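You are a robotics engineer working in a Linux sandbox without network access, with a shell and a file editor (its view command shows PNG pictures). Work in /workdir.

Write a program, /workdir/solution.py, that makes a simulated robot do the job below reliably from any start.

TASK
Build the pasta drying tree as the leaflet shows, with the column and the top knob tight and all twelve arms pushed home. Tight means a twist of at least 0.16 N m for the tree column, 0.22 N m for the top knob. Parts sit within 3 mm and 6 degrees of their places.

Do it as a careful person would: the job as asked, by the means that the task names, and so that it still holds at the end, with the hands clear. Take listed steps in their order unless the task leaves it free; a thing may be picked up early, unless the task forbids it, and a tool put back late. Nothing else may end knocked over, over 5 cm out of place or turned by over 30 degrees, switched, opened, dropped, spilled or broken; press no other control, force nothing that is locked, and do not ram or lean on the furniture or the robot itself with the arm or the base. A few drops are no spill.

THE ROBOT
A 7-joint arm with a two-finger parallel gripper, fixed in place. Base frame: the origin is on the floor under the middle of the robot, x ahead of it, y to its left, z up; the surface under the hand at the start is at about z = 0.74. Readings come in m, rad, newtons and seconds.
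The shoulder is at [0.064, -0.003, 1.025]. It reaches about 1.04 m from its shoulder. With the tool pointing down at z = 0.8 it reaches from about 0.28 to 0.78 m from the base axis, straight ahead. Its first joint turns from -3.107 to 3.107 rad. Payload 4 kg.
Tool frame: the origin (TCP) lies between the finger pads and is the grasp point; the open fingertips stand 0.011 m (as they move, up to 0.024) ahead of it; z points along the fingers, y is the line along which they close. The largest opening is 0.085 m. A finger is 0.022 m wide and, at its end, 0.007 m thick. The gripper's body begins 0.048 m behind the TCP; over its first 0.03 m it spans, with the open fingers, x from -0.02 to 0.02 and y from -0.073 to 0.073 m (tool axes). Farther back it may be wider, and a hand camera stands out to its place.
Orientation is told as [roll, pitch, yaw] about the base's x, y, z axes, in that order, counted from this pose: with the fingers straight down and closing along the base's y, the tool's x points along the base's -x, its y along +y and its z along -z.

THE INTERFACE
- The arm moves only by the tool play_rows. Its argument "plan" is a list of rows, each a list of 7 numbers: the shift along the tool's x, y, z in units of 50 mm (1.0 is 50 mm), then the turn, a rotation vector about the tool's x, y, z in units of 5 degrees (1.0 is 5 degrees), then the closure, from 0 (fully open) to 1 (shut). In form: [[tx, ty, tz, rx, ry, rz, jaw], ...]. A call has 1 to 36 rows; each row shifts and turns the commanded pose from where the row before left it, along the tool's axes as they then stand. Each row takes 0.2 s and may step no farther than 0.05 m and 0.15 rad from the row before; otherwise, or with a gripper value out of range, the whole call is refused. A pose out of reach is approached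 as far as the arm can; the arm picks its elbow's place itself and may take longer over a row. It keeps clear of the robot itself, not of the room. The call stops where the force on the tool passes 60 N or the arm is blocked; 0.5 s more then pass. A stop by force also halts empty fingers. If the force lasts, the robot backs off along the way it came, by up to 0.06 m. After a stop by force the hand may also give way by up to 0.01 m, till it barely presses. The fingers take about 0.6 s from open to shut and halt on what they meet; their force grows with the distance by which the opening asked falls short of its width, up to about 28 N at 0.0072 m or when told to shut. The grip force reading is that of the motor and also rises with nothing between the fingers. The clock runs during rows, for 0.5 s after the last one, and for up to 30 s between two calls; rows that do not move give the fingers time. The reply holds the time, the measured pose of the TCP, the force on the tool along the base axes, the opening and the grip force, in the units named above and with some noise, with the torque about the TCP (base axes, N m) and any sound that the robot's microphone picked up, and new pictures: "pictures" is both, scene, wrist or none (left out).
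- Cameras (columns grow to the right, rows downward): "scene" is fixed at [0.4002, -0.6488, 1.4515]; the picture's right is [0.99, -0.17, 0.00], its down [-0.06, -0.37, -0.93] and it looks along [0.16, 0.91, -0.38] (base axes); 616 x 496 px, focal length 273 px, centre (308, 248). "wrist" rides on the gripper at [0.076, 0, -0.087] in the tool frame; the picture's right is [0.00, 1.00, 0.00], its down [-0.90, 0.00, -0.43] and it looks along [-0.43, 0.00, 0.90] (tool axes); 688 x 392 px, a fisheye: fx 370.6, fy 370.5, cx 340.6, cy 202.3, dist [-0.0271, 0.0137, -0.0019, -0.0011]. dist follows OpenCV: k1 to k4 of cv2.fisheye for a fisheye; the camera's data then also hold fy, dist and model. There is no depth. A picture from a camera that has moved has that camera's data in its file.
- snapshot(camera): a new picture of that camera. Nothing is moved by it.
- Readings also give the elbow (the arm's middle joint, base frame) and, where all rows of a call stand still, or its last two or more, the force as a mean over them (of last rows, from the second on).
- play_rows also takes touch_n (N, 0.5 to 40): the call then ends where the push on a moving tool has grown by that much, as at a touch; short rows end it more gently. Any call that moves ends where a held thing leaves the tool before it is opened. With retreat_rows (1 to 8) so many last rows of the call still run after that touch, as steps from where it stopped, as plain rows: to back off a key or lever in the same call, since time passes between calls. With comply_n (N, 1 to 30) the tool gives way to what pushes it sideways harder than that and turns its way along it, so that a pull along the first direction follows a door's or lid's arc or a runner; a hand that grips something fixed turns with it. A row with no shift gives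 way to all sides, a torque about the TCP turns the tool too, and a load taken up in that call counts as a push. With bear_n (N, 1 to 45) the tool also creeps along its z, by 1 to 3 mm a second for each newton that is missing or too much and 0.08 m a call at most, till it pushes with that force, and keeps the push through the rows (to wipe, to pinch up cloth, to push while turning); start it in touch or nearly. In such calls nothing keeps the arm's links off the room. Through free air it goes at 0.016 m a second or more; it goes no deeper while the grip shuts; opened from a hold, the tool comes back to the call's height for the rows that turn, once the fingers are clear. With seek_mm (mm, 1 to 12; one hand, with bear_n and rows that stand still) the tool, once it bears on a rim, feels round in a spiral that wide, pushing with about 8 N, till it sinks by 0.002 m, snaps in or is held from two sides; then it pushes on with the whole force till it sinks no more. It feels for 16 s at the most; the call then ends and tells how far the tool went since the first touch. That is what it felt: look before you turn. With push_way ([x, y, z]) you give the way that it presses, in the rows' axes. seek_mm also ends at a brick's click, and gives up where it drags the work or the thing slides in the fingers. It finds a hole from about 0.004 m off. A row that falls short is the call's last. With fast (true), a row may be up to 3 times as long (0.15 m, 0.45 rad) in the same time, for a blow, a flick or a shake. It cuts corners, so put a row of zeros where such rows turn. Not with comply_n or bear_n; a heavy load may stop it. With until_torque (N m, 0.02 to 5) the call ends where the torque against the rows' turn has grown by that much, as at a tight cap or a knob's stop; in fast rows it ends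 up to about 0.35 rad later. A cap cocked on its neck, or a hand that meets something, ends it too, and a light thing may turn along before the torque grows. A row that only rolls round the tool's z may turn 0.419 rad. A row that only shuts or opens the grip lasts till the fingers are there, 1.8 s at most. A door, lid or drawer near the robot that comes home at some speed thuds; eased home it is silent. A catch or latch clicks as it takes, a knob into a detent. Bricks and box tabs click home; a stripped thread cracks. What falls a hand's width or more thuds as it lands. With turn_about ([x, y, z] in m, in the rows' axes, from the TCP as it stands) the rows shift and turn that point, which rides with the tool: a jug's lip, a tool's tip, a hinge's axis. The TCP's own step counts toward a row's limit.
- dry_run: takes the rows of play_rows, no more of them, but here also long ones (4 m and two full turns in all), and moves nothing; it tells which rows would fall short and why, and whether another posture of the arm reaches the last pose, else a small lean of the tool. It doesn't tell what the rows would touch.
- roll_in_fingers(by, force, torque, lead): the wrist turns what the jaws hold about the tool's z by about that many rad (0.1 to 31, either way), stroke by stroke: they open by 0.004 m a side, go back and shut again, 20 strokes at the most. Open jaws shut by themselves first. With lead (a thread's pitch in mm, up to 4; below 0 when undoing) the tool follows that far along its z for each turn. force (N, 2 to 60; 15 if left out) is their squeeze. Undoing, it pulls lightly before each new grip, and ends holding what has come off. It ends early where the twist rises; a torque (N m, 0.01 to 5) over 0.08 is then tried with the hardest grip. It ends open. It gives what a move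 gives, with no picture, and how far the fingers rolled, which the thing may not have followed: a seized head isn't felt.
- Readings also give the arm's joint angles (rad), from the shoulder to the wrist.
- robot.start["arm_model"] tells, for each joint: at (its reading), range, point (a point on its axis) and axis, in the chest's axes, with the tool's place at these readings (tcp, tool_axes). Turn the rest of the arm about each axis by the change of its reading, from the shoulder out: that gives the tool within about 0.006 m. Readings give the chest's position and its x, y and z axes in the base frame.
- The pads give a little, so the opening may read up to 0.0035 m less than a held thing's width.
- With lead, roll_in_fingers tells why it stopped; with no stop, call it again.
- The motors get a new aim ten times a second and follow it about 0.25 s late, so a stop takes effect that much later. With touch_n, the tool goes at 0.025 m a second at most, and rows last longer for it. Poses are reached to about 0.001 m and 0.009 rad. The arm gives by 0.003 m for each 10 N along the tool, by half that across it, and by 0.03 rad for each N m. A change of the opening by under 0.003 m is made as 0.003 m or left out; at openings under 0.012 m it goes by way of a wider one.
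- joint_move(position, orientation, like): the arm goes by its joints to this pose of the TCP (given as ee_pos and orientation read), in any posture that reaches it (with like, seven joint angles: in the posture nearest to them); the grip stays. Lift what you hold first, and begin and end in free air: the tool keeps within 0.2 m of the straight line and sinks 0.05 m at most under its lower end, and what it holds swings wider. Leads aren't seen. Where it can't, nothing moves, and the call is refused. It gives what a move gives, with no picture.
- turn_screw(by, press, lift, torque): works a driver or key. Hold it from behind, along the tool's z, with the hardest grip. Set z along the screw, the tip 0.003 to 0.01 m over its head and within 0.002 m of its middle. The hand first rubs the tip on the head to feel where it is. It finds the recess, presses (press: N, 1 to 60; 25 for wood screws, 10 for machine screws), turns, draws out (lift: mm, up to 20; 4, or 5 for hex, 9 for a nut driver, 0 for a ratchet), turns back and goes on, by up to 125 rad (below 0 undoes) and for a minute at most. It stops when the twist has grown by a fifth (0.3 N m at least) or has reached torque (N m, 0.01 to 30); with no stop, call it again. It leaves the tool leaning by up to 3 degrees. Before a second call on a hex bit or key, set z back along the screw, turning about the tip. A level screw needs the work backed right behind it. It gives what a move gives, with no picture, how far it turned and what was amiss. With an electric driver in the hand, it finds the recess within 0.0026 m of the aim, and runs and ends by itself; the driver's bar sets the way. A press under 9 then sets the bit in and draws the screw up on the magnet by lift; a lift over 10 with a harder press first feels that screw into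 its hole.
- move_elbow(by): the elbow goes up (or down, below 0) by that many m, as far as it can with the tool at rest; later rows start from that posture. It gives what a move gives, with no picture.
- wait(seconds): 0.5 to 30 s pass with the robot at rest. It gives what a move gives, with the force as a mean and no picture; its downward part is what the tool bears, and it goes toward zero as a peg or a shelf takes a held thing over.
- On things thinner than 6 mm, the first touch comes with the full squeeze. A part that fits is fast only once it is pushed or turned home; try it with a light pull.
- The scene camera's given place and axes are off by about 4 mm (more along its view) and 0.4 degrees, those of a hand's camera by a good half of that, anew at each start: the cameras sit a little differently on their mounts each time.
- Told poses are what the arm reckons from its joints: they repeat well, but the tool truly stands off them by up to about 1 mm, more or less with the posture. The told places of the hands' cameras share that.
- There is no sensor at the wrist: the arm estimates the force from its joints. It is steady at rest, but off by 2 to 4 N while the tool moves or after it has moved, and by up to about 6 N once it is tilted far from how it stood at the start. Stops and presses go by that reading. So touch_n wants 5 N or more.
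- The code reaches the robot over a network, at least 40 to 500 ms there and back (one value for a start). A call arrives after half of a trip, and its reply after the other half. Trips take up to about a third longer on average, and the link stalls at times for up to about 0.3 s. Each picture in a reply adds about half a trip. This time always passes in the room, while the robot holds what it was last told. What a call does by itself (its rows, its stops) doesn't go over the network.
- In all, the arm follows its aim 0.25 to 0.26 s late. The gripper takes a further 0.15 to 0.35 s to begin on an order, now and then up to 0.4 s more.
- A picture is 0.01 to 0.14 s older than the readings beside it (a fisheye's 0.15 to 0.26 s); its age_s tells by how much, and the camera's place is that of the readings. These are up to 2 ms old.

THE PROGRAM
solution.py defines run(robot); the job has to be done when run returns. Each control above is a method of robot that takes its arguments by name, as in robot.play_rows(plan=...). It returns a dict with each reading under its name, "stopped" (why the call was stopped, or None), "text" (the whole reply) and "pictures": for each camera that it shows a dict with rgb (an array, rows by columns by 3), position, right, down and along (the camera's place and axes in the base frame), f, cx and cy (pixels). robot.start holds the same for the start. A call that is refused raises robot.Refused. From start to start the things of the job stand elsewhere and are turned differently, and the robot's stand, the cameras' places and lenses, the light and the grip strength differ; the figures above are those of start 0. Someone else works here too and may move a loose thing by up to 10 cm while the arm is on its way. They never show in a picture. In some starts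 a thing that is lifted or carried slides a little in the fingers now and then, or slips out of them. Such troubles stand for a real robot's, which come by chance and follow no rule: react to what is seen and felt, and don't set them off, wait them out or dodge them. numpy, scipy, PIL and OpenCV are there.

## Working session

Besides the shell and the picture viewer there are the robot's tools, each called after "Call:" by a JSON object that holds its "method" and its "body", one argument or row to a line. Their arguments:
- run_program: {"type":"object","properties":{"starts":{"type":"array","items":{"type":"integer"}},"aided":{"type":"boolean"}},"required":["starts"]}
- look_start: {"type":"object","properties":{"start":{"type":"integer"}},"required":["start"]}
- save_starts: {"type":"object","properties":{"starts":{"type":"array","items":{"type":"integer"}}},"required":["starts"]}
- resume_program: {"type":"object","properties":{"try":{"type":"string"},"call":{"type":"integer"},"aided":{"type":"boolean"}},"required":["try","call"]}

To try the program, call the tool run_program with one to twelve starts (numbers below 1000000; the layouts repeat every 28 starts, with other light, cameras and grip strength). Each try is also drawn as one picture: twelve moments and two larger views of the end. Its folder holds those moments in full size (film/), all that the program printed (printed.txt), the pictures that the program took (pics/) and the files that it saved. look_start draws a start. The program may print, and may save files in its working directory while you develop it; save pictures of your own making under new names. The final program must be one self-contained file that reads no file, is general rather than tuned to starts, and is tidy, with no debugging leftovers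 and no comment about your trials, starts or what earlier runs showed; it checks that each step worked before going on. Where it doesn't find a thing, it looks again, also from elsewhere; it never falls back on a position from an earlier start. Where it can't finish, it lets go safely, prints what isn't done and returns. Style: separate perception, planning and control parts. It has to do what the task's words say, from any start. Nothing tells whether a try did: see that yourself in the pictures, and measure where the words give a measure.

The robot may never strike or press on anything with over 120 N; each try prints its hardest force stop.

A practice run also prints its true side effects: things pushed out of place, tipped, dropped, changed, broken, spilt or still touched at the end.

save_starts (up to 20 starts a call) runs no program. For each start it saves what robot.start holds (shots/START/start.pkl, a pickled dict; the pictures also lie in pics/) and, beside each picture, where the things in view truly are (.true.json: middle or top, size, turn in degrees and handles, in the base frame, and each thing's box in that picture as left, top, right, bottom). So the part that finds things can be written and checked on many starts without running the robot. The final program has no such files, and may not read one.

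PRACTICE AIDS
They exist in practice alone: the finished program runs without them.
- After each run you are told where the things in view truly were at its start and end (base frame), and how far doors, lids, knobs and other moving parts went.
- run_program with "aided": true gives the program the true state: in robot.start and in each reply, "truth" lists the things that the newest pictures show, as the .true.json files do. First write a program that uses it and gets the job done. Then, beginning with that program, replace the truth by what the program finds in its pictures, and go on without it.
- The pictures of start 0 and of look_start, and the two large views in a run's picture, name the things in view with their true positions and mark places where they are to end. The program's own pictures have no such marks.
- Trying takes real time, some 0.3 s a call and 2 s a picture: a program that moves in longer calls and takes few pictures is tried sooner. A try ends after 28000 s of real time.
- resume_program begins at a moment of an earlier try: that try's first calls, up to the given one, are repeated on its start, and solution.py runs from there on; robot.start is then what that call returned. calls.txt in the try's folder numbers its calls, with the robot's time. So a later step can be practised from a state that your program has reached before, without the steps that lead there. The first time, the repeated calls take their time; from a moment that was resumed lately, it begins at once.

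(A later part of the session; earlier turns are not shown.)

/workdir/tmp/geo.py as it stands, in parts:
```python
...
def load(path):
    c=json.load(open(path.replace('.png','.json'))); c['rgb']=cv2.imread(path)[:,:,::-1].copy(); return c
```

View /workdir/tmp/a.png

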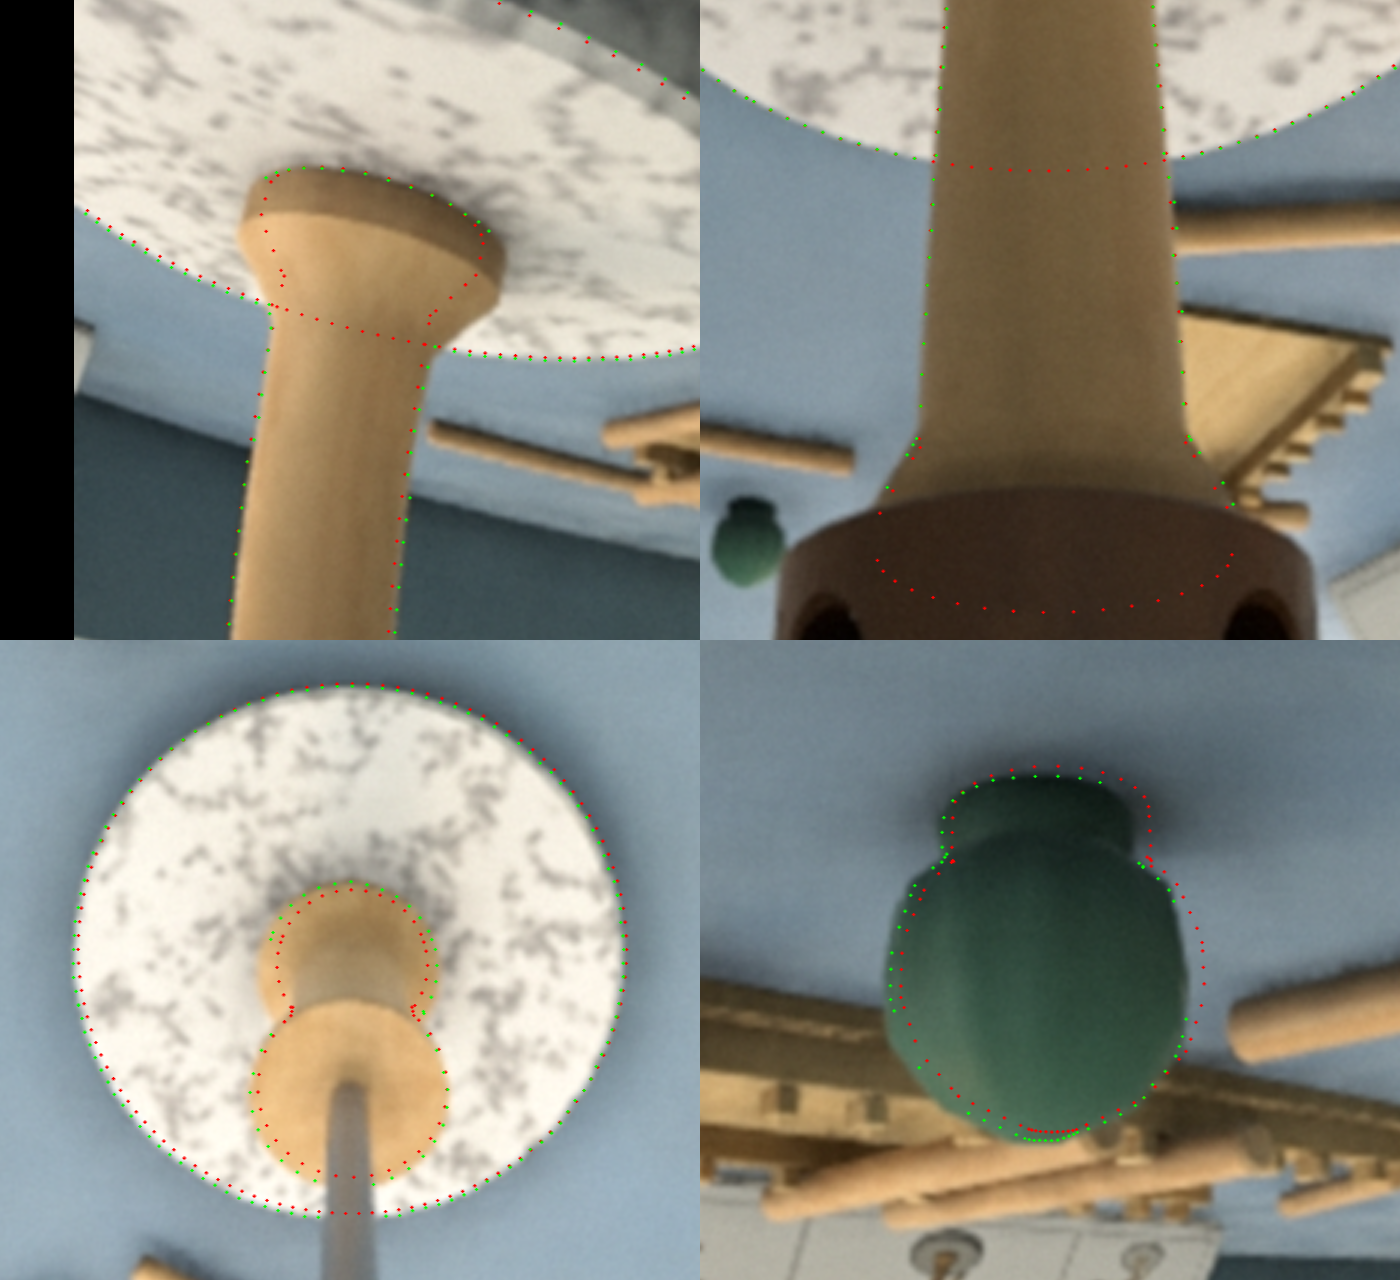

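```bash
cd /workdir && cat exp/e4.py exp/e5.py exp/e6.py exp/e14.py; for r in 006 007 008 009; do echo == $r; cut -c1-230 runs/${r}_start0/printed.txt | head -24; done
```

```text
def run(robot):
    arm=Arm(robot); arm.closure=1.0
    rod=np.array([0.4372,0.2905,0.764])
    a=np.radians(15); R=tool_axes(a)
    tip=np.array([-0.105,0,0.0195])
    c=at_height(rod,0.898)
    arm.move(holding(tip,c+0.032*heading(a),R)); say(arm,'near'); near(snap(arm),rod)
    for s in np.arange(0.030,0.003,-0.002):
        arm.move(holding(tip,c+s*heading(a),R)); arm.play([arm.aim]*3)
        t=arm.pose.world(tip)-c
        print(f"s={s*1e3:.0f} tip {t@heading(a)*1e3:.1f} {t@heading(a+np.pi/2)*1e3:.1f} {t[2]*1e3:.1f} F {arm.force@heading(a):.1f} {arm.force@heading(a+np.pi/2):.1f} {arm.force[2]:.1f}", [l for l in arm.reply['text'].split('\n') if 'sound' in l or 'heard' in l])
        near(snap(arm),rod)
def run(robot):
    arm=Arm(robot); arm.closure=1.0
    rod=np.array([0.4372,0.2905,0.764])
    a=np.radians(15); R=tool_axes(a)
    tip=np.array([-0.105,0,0.0195])
    c=at_height(rod,0.898)
    def go(s,pic=False):
        arm.play(arm.line(arm.aim,holding(tip,c+s*1e-3*heading(a),R),0.002)+[holding(tip,c+s*1e-3*heading(a),R)]*3)
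        t=arm.pose.world(tip)-c
        print(f"s={s:.0f} tip {t@heading(a)*1e3:.1f} {t@heading(a+np.pi/2)*1e3:.1f} {t[2]*1e3:.1f} F {arm.force@heading(a):.1f} {arm.force@heading(a+np.pi/2):.1f} {arm.force[2]:.1f}", [l for l in arm.reply['text'].split('\n') if 'sound' in l or 'heard' in l])
        if pic: near(snap(arm),rod)
    for deep in (12,10,8,6,2):
        go(deep,True); go(12); go(14); go(18,True)
        print()
def run(robot):
    arm=Arm(robot); arm.closure=1.0
    rod=np.array([0.4372,0.2905,0.764])
    a=np.radians(15); R=tool_axes(a)
    tip=np.array([-0.105,0,0.0195])
    c=at_height(rod,0.898)
    def go(s,pic=False):
        arm.play(arm.line(arm.aim,holding(tip,c+s*1e-3*heading(a),R),0.002)+[holding(tip,c+s*1e-3*heading(a),R)]*3)
        if pic: near(snap(arm),rod)
    go(7,True); go(10,True)
    arm.grip(0.03); near(snap(arm),rod)
    arm.move(arm.aim.shifted(0.05*UP)); robot.wait(seconds=5); r=snap(arm); near(r,rod); print([t for t in r['truth'] if level_distance(t['centre'],rod)<0.13])
    obst=[Floor(0.76),Cylinder(rod,0.02,0.28),Cylinder(rod,0.03,0.17),Capsule(c,c+0.17*heading(a),0.006)]
    for b,l,d in ((a+np.pi/2,0.9,0.0),(a+np.pi/2,0.9,0.07),(a+np.pi,0.9,0.0)):
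        R=tool_axes(b,l)
        arm.travel(holding(CAMERA_PLACE,c+0.17*heading(b)+0.01*UP+d*heading(a),R),obst,opening=0.085); near(snap(arm),rod)
def run(robot):
    arm=Arm(robot); arm.closure=arm.closure_for(0.06)
    rod=np.array([0.4370,0.2906,0.764])
    obst=[Floor(0.745),Cylinder(rod,0.02,0.28),Cylinder(rod,0.03,0.26)]
    foot=np.array([0.6710,0.0021,0.74]); R=arm.pose.R
    arm.move(Pose(foot+0.0275*UP,R)); snap(arm); arm.grip(0); say(arm,'grip'); local=arm.pose.local(foot); snap(arm)
    arm.move(arm.aim.shifted(0.06*UP)); snap(arm)
    R=tool_axes(np.radians(38+160))
    arm.travel(holding(local,at_height(rod,1.07),R),obst,load=np.array([[0,0,0.005,0.022]])); snap(arm); say(arm,'over')
    for d in [(0,0),(0,2),(2,0),(-2,0),(0,-2),(2,2),(-2,-2),(2,-2),(-2,2)]:
        p=rod+np.array([*d,0])*1e-3
        arm.move(holding(local,at_height(p,1.049),R))
        arm.move(holding(local,at_height(p,1.025),R),step=0.002,touch_n=6)
        z=arm.pose.world(local)[2]
        print(d,arm.pose.world(local),arm.force)
        if z<1.0405: break
        arm.move(holding(local,at_height(p,1.049),R))
    snap(arm); say(arm)
== 006
go t=4.2 err mm [0.4 0.1 0.3] mrad [ 3.  2. -3.] q [ 0.93   0.433  0.55   1.51  -0.236  1.267  0.29 ] F [-0.7, 1.0, 0.9] [-0.39, -0.05, 0.0] w 0.0853 0.0
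step [0, 0, 0] (0, 0, 0) 1 0 t 5.2 moved [-0.3  0.1 -0.1] pos [0.1 0.2 0.2] rot [4. 1. 1.] [ 0.932  0.431  0.55   1.511 -0.234  1.265  0.291] [-0.1, 0.9, 0.9]
step [0, 0, 0] (0, 0, 0) 1 0 t 6.1 moved [ 0.   0.  -0.1] pos [0.1 0.2 0.1] rot [4. 1. 1.] [ 0.932  0.431  0.55   1.511 -0.236  1.265  0.291] [0.0, 0.8, 0.8]
step [0.3, 0, 0] (0, 0, 0) 1 0 t 7.1 moved [0. 0. 0.] pos [0.1 0.2 0.1] rot [3. 2. 1.] [ 0.932  0.431  0.55   1.511 -0.236  1.265  0.291] [0.0, 0.9, 1.0]
step [0.3, 0, 0] (0, 0, 0) 1 0 t 8.1 moved [0. 0. 0.] pos [0.1 0.2 0.1] rot [4. 1. 1.] [ 0.932  0.431  0.55   1.511 -0.236  1.265  0.291] [0.0, 0.8, 1.0]
step [0.3, 0, 0] (0, 0, 0) 1 0 t 9.0 moved [ 1.1 -0.3 -0.1] pos [ 1.2 -0.1  0. ] rot [3. 2. 1.] [ 0.929  0.433  0.55   1.508 -0.236  1.265  0.293] [0.0, 0.3, 1.8]
step [0.3, 0, 0] (0, 0, 0) 1 0 t 9.9 moved [0. 0. 0.] pos [ 1.2 -0.1  0. ] rot [4. 1. 1.] [ 0.929  0.433  0.55   1.508 -0.236  1.265  0.293] [0.0, 0.2, 1.7]
step [0.3, 0, 0] (0, 0, 0) 1 0 t 10.9 moved [0. 0. 0.] pos [ 1.2 -0.1  0. ] rot [4. 1. 1.] [ 0.929  0.433  0.55   1.508 -0.236  1.265  0.293] [0.0, 0.2, 1.7]
step [-0.3, 0, 0] (0, 0, 0) 1 0 t 11.9 moved [0. 0. 0.] pos [ 1.2 -0.1  0. ] rot [3. 2. 1.] [ 0.929  0.433  0.55   1.508 -0.236  1.265  0.293] [0.0, 0.1, 1.7]
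step [-0.3, 0, 0] (0, 0, 0) 1 0 t 12.8 moved [0. 0. 0.] pos [ 1.2 -0.1  0. ] rot [4. 1. 1.] [ 0.929  0.433  0.55   1.508 -0.236  1.265  0.293] [-0.1, 0.1, 1.7]
step [-0.3, 0, 0] (0, 0, 0) 1 0 t 13.8 moved [0. 0. 0.] pos [ 1.2 -0.1  0. ] rot [4. 1. 1.] [ 0.929  0.433  0.55   1.508 -0.236  1.265  0.293] [0.1, 0.2, 1.8]
step [-0.3, 0, 0] (0, 0, 0) 1 0 t 14.7 moved [-1.2  0.4  0.1] pos [0.  0.3 0.1] rot [4. 1. 1.] [ 0.932  0.431  0.55   1.511 -0.234  1.265  0.291] [0.7, 1.5, 0.7]
step [-0.3, 0, 0] (0, 0, 0) 1 0 t 15.8 moved [ 0.1 -0.1 -0.1] pos [0.1 0.2 0. ] rot [3. 2. 1.] [ 0.93   0.431  0.55   1.511 -0.234  1.265  0.291] [0.7, 1.5, 0.7]
step [0, 0.3, 0] (0, 0, 0) 1 0 t 16.7 moved [0. 0. 0.] pos [0.1 0.2 0. ] rot [3. 2. 1.] [ 0.93   0.431  0.55   1.511 -0.234  1.265  0.291] [0.6, 1.5, 0.7]
step [0, 0.3, 0] (0, 0, 0) 1 0 t 17.7 moved [0. 0. 0.] pos [0.1 0.2 0. ] rot [4. 1. 1.] [ 0.93   0.431  0.55   1.511 -0.234  1.265  0.291] [0.7, 1.5, 0.6]
step [0, 0.3, 0] (0, 0, 0) 1 0 t 18.6 moved [0.  1.  0.1] pos [0.1 1.2 0.1] rot [3. 2. 1.] [ 0.932  0.433  0.548  1.508 -0.236  1.265  0.29 ] [0.7, 0.1, 1.0]
step [0, 0.3, 0] (0, 0, 0) 1 0 t 19.6 moved [ 0.1 -0.1  0. ] pos [0.2 1.1 0.1] rot [4. 1. 1.] [ 0.932  0.433  0.548  1.508 -0.236  1.265  0.29 ] [0.7, 0.0, 1.0]
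step [0, 0.3, 0] (0, 0, 0) 1 0 t 20.5 moved [0. 0. 0.] pos [0.2 1.1 0.1] rot [3. 2. 1.] [ 0.932  0.433  0.548  1.508 -0.236  1.265  0.29 ] [0.7, 0.0, 1.0]
step [0, -0.3, 0] (0, 0, 0) 1 0 t 21.5 moved [-0.1  0.   0. ] pos [0.1 1.1 0.1] rot [3. 2. 1.] [ 0.932  0.433  0.548  1.508 -0.236  1.265  0.29 ] [0.7, 0.0, 1.0]
step [0, -0.3, 0] (0, 0, 0) 1 0 t 22.4 moved [0.1 0.  0. ] pos [0.2 1.1 0.1] rot [3. 2. 1.] [ 0.932  0.433  0.548  1.508 -0.236  1.265  0.29 ] [0.7, 0.1, 1.0]
step [0, -0.3, 0] (0, 0, 0) 1 0 t 23.4 moved [0. 0. 0.] pos [0.2 1.1 0.1] rot [4. 1. 1.] [ 0.932  0.433  0.548  1.508 -0.236  1.265  0.29 ] [0.6, 0.1, 1.0]
step [0, -0.3, 0] (0, 0, 0) 1 0 t 24.3 moved [-0.3 -0.9  0.1] pos [-0.1  0.2  0.2] rot [4. 1. 1.] [ 0.93   0.431  0.55   1.511 -0.234  1.265  0.291] [0.3, -0.9, 0.6]
step [0, -0.3, 0] (0, 0, 0) 1 0 t 25.3 moved [0.  0.1 0. ] pos [-0.1  0.3  0.2] rot [4. 1. 1.] [ 0.93   0.431  0.55   1.511 -0.234  1.265  0.291] [0.2, -0.8, 0.5]
step [0, 2, 0] (0, 0, 0) 1 0 t 26.4 moved [ 0.5  2.2 -0.2] pos [0.4 2.5 0. ] rot [3. 2. 1.] [ 0.932  0.435  0.548  1.506 -0.236  1.267  0.288] [1.3, -1.5, 0.5]
== 007
go t=4.3 err mm [ 0.2 -0.3  0.1] mrad [ 3. -0. -5.] q [ 1.023  0.347  0.463  1.286 -0.154  1.541  0.058] F [0.9, -0.1, 0.5] [-0.18, 0.19, -0.03] w 0.0853 0.0
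go t=7.9 err mm [-15.3 -15.7   2.6] mrad [ 1. -5.  4.] q [ 0.77   1.045  0.11   0.04  -0.105  2.053 -0.119] F [0.9, 0.6, 1.3] [-0.02, 0.26, -0.01] w 0.038 0.1
[]
go t=9.8 err mm [ 0.  -0.5  0.9] mrad [1. 6. 4.] q [ 0.784  1.009  0.094  0.396 -0.086  1.74  -0.101] F [0.1, 0.4, 0.8] [-0.15, -0.03, -0.03] w 0.038 0.2
grip 1 t 11.3 0.008 27.8
go t=12.8 err mm [ -0.8  -0.5 -30.9] mrad [ 1. -2. -3.] q [ 0.771  1.11   0.11   0.04  -0.106  1.99  -0.127] F [0.9, 1.7, 0.6] [-0.24, 0.13, 0.03] w 0.008 27.8
go t=15.9 err mm [-0.2 -0.8 -0.7] mrad [ 1. -2. -3.] q [ 0.773  0.403  0.185  1.34  -0.073  1.403  0.049] F [1.9, 0.7, -2.6] [-0.02, 0.37, 0.02] w 0.008 28.2
[]
go t=17.1 err mm [0.  0.4 0.1] mrad [0. 0. 8.] q [ 0.771  0.412  0.18   1.375 -0.073  1.36   0.058] F [1.2, -1.2, 1.9] [0.15, 0.12, 0.18] w 0.008 27.4
STOP stopped in row 5: the force on the tool changed by as much as was asked; the commanded pose now lies on the row's line, as far along as the tool got
go t=18.9 err mm [ 0.8  0.7 26.3] mrad [-1.  2.  8.] q [ 0.77   0.419  0.178  1.389 -0.073  1.34   0.059] F [0.9, -1.1, 0.9] [0.11, 0.12, 0.22] w 0.008 27.3
time: 18.9
ee_pos: [0.4378, 0.2917, 1.0263]
orientation: [0.0, -0.002, -2.492]
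force: [0.9, -1.1, 0.9]
ft_torque: [0.11, 0.12, 0.22]
width: 0.008
grip_force: 27.3
joint angles: [0.77, 0.419, 0.178, 1.389, -0.073, 1.34, 0.059]
elbow: [0.1881, 0.1159, 1.4089]
joints allow a turn about the tool's z of: [3.84, -4.014]
chest position: [-0.0002, -0.0001, 1.0248]
chest axes: [[1.0, 0.0, 0.0], [0.0, 1.0, 0.0], [0.0, 0.0, 1.0]]
stopped in row 5: the force on the tool changed by as much as was asked; the commanded pose now lies on the row's line, as far along as the tool got
== 008
go t=21.1 err mm [ 0.3 -0.3 -0.1] mrad [-2.  3.  7.] q [ 0.419  0.438 -0.377  1.318  0.157  1.419  2.662] F [3.4, 0.4, -1.5] [-0.15, 0.58, 0.04] w 0.008 27.9
go t=22.1 err mm [0.2 0.2 0.4] mrad [ 0.  0. -1.] q [ 0.417  0.443 -0.375  1.36   0.162  1.368  2.648] F [0.8, -0.3, 1.5] [-0.16, 0.05, 0.07] w 0.008 27.4
STOP stopped in row 7: the force on the tool changed by as much as was asked; the commanded pose now lies on the row's line, as far along as the tool got
go t=24.4 err mm [ 0.3  0.5 27.2] mrad [ 0.  0. -3.] q [ 0.417  0.449 -0.377  1.374  0.164  1.349  2.644] F [1.6, -0.2, 1.8] [-0.08, 0.26, -0.03] w 0.008 27.6
time: 41.8
ee_pos: [0.4385, 0.2913, 1.0265]
orientation: [0.004, -0.005, 0.286]
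force: [-0.1, -0.8, 4.9]
mean force: [1.12, -0.05, 5.68]
ft_torque: [-0.09, 0.24, 0.03]
width: 0.008
grip_force: 27.8
joint angles: [0.401, 0.449, -0.394, 1.381, 0.171, 1.339, 2.628]
elbow: [0.228, 0.0652, 1.4049]
joints allow a turn about the tool's z of: [6.283, -1.222]
the tool went since the first touch: [0.001, 0.0005, -0.0005]
chest position: [-0.0003, -0.0001, 1.0248]
chest axes: [[1.0, 0.0, 0.0001], [0.0, 1.0, 0.0001], [-0.0001, -0.0001, 1.0]]
44.9 [0.439, 0.2913, 1.0265] [0.005, 0.002, -0.921] [2.3, 0.3, 3.7] [-0.1, 0.2, -0.02] 1.513 None
48.0 [0.4386, 0.2908, 1.0264] [0.002, 0.007, -2.147] [0.8, -0.4, 5.1] [0.03, 0.05, 0.15] 0.374 None
51.1 [0.4369, 0.2912, 1.0179] [-0.002, -0.002, 2.918] [-0.1, -1.6, 1.5] [0.07, 0.34, 0.16] -0.756 None
54.1 [0.4381, 0.2921, 1.0174] [-0.005, -0.007, 1.695] [0.6, 2.5, 4.4] [-0.2, -0.11, 0.25] -1.88 None
time: 120.6
ee_pos: [0.4387, 0.2902, 1.0148]
== 009
grip 0.8 t 123.6 0.0172 0.0
time: 191.1
ee_pos: [0.4374, 0.2915, 1.0137]
orientation: [-0.007, 0.005, 2.28]
force: [0.7, -0.9, 1.9]
mean force: [0.96, -0.52, 1.85]
ft_torque: [0.17, 0.24, 0.12]
width: 0.0141
grip_force: 0.2
joint angles: [0.946, 0.436, 0.443, 1.436, -0.185, 1.304, -1.354]
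elbow: [0.17, 0.143, 1.4049]
chest position: [-0.0002, -0.0001, 1.0248]
chest axes: [[1.0, 0.0, 0.0], [0.0, 1.0, 0.0], [0.0, 0.0, 1.0]]
fingers rolled: 10.402
strokes: 6
time: 257.6
ee_pos: [0.4385, 0.2901, 1.0141]
orientation: [-0.002, -0.005, 0.188]
force: [0.2, 0.1, 2.4]
mean force: [0.16, -0.04, 2.34]
ft_torque: [-0.05, -0.02, 0.08]
width: 0.0141
grip_force: 0.0
joint angles: [1.351, 0.651, 1.255, 1.449, -0.616, 1.475, -3.06]
```

```bash
cd /workdir && grep -v -E '^(orientation|force|mean|ft_|elbow|chest|joint|grip_force)' runs/008_start0/printed.txt | tail -14 | cut -c1-260; grep -v -E '^(orientation|force|mean|ft_|elbow|chest|joint|grip_force)' runs/009_start0/printed.txt | cut -c1-260; tail -12 runs/009_start0/calls.txt | cut -c1-200; cut -c1-200 runs/028_start0/printed.txt | grep -v '^  '; python3 -c "
import pickle;d=pickle.load(open('shots/0/start.pkl','rb'));print(d['arm_model']['range'])"
```

```text
go t=24.4 err mm [ 0.3  0.5 27.2] mrad [ 0.  0. -3.] q [ 0.417  0.449 -0.377  1.374  0.164  1.349  2.644] F [1.6, -0.2, 1.8] [-0.08, 0.26, -0.03] w 0.008 27.6
time: 41.8
ee_pos: [0.4385, 0.2913, 1.0265]
width: 0.008
the tool went since the first touch: [0.001, 0.0005, -0.0005]
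44.9 [0.439, 0.2913, 1.0265] [0.005, 0.002, -0.921] [2.3, 0.3, 3.7] [-0.1, 0.2, -0.02] 1.513 None
48.0 [0.4386, 0.2908, 1.0264] [0.002, 0.007, -2.147] [0.8, -0.4, 5.1] [0.03, 0.05, 0.15] 0.374 None
51.1 [0.4369, 0.2912, 1.0179] [-0.002, -0.002, 2.918] [-0.1, -1.6, 1.5] [0.07, 0.34, 0.16] -0.756 None
54.1 [0.4381, 0.2921, 1.0174] [-0.005, -0.007, 1.695] [0.6, 2.5, 4.4] [-0.2, -0.11, 0.25] -1.88 None
time: 120.6
ee_pos: [0.4387, 0.2902, 1.0148]
width: 0.0141
fingers rolled: 14.137
strokes: 6
grip 0.8 t 123.6 0.0172 0.0
time: 191.1
ee_pos: [0.4374, 0.2915, 1.0137]
width: 0.0141
fingers rolled: 10.402
strokes: 6
time: 257.6
ee_pos: [0.4385, 0.2901, 1.0141]
width: 0.0141
fingers rolled: 14.661
strokes: 6
grip 1 t 262.1 0.008 27.5
263.7 [-0.003, 0.003, 1.208] [0.9, 0.3, 2.4] [-0.17, 0.26, 0.08] None
265.4 [-0.003, 0.003, 1.174] [0.5, 1.0, 0.4] [-0.3, 0.24, -0.02] None
266.9 [-0.004, 0.002, 1.136] [1.1, 0.9, 0.2] [-0.28, 0.3, 0.04] None
268.5 [-0.004, 0.002, 1.107] [0.7, 0.7, 0.5] [-0.29, 0.22, 0.1] None
270.1 [-0.003, 0.002, 1.068] [1.5, 0.9, 1.2] [-0.25, 0.34, 0.12] None
271.6 [-0.004, 0.002, 1.03] [2.3, 0.1, 0.4] [-0.12, 0.42, 0.14] None
273.1 [-0.004, 0.002, 0.995] [2.4, 0.6, 1.8] [-0.23, 0.42, 0.09] None
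274.7 [-0.003, 0.002, 0.965] [1.5, 0.2, 0.6] [-0.21, 0.3, 0.1] None
276.3 [-0.002, 0.001, 0.93] [1.5, 0.3, 0.9] [-0.16, 0.34, 0.06] None
277.9 [-0.007, -0.002, 0.892] [1.1, 0.3, 1.3] [-0.07, 0.25, 0.08] None
279.6 [-0.007, -0.002, 0.925] [1.4, 0.2, 2.9] [-0.08, 0.36, 0.03] None
281.1 [-0.005, -0.002, 0.955] [1.5, 1.2, 2.0] [-0.24, 0.33, -0.02] None
282.7 [-0.005, -0.002, 0.993] [2.7, 1.1, 1.1] [-0.21, 0.46, 0.01] None
284.2 [-0.005, -0.002, 1.03] [1.4, 0.4, 2.2] [-0.11, 0.3, 0.03] None
285.8 [-0.004, -0.002, 1.061] [1.2, 0.4, 0.5] [-0.18, 0.28, 0.12] None
287.4 [-0.005, 0.0, 1.1] [2.1, -0.3, 2.6] [-0.2, 0.33, 0.2] None
289.0 [-0.007, 0.002, 1.136] [1.8, -0.4, 1.6] [-0.16, 0.28, 0.17] None
290.6 [-0.007, 0.005, 1.167] [0.8, -0.5, -0.6] [-0.18, 0.13, 0.14] None
292.1 [-0.005, 0.004, 1.206] [-0.6, -2.4, 1.6] [-0.24, 0.02, 0.13] None
293.7 [-0.007, 0.007, 1.234] [1.1, -3.2, 0.9] [-0.08, 0.24, 0.11] None
295.2 [-0.005, 0.004, 1.272] [-0.2, -3.1, 1.7] [-0.08, 0.19, 0.06] None
296.8 [-0.005, 0.003, 1.307] [1.8, -0.3, 0.7] [-0.06, 0.4, 0.08] None
35 279.6 s play_rows
36 281.1 s play_rows
37 282.7 s play_rows
38 284.2 s play_rows
39 285.8 s play_rows
40 287.4 s play_rows
41 289.0 s play_rows
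42 290.6 s play_rows
43 292.1 s play_rows
44 293.7 s play_rows
45 295.2 s play_rows
46 296.8 s play_rows
0 t 591.5 turned 5.20 total 5.2 [0.4383 0.2911 1.0609] [1.  1.5 3.4] [ 1.1  0.5  0.7  1.3 -0.3  1.5 -2.1]  []
1 t 612.9 turned 5.20 total 10.4 [0.4385 0.2916 1.0583] [-1.9  2.7  3.6] [ 0.7  0.4  0.1  1.3 -0.   1.4 -2.4]  []
2 t 629.8 turned 5.20 total 15.6 [0.4383 0.2912 1.057 ] [1.6 5.  3.1] [ 0.7  0.4  0.   1.3 -0.   1.4 -2.4]  []
3 t 648.2 turned 5.20 total 20.8 [0.4386 0.2915 1.0545] [-0.7  4.6  1.4] [ 0.6  0.4 -0.   1.3  0.   1.4 -2.4]  []
4 t 669.4 turned 5.21 total 26.0 [0.439  0.2919 1.0521] [0.7 4.9 4.9] [ 0.7  0.4  0.   1.3  0.   1.4 -2.4]  []
5 t 687.2 turned 5.20 total 31.2 [0.4387 0.2905 1.0497] [-0.9  5.4  1.9] [ 0.7  0.4  0.   1.3 -0.   1.4 -2.4]  []
6 t 704.5 turned 5.20 total 36.4 [0.4395 0.2913 1.0479] [1.9 4.1 3.3] [ 0.6  0.4 -0.   1.3  0.   1.4 -2.4]  []
7 t 717.5 turned 1.56 total 38.0 [0.4411 0.2877 1.0458] [2.6 1.2 1. ] [ 0.1  0.6 -0.9  1.3  0.4  1.5  0.9] stopped in row 5: the torque grew by the amount as []
Traceback (most recent call last):
Refused: row 1 steps farther than a row can; nothing moved
[[-3.05433, 3.05433], [-2.19911, 2.19911], [-3.05433, 3.05433], [0.03491, 2.53073], [-3.05433, 3.05433], [-2.04204, 2.04204], [-3.05433, 3.05433]]
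```

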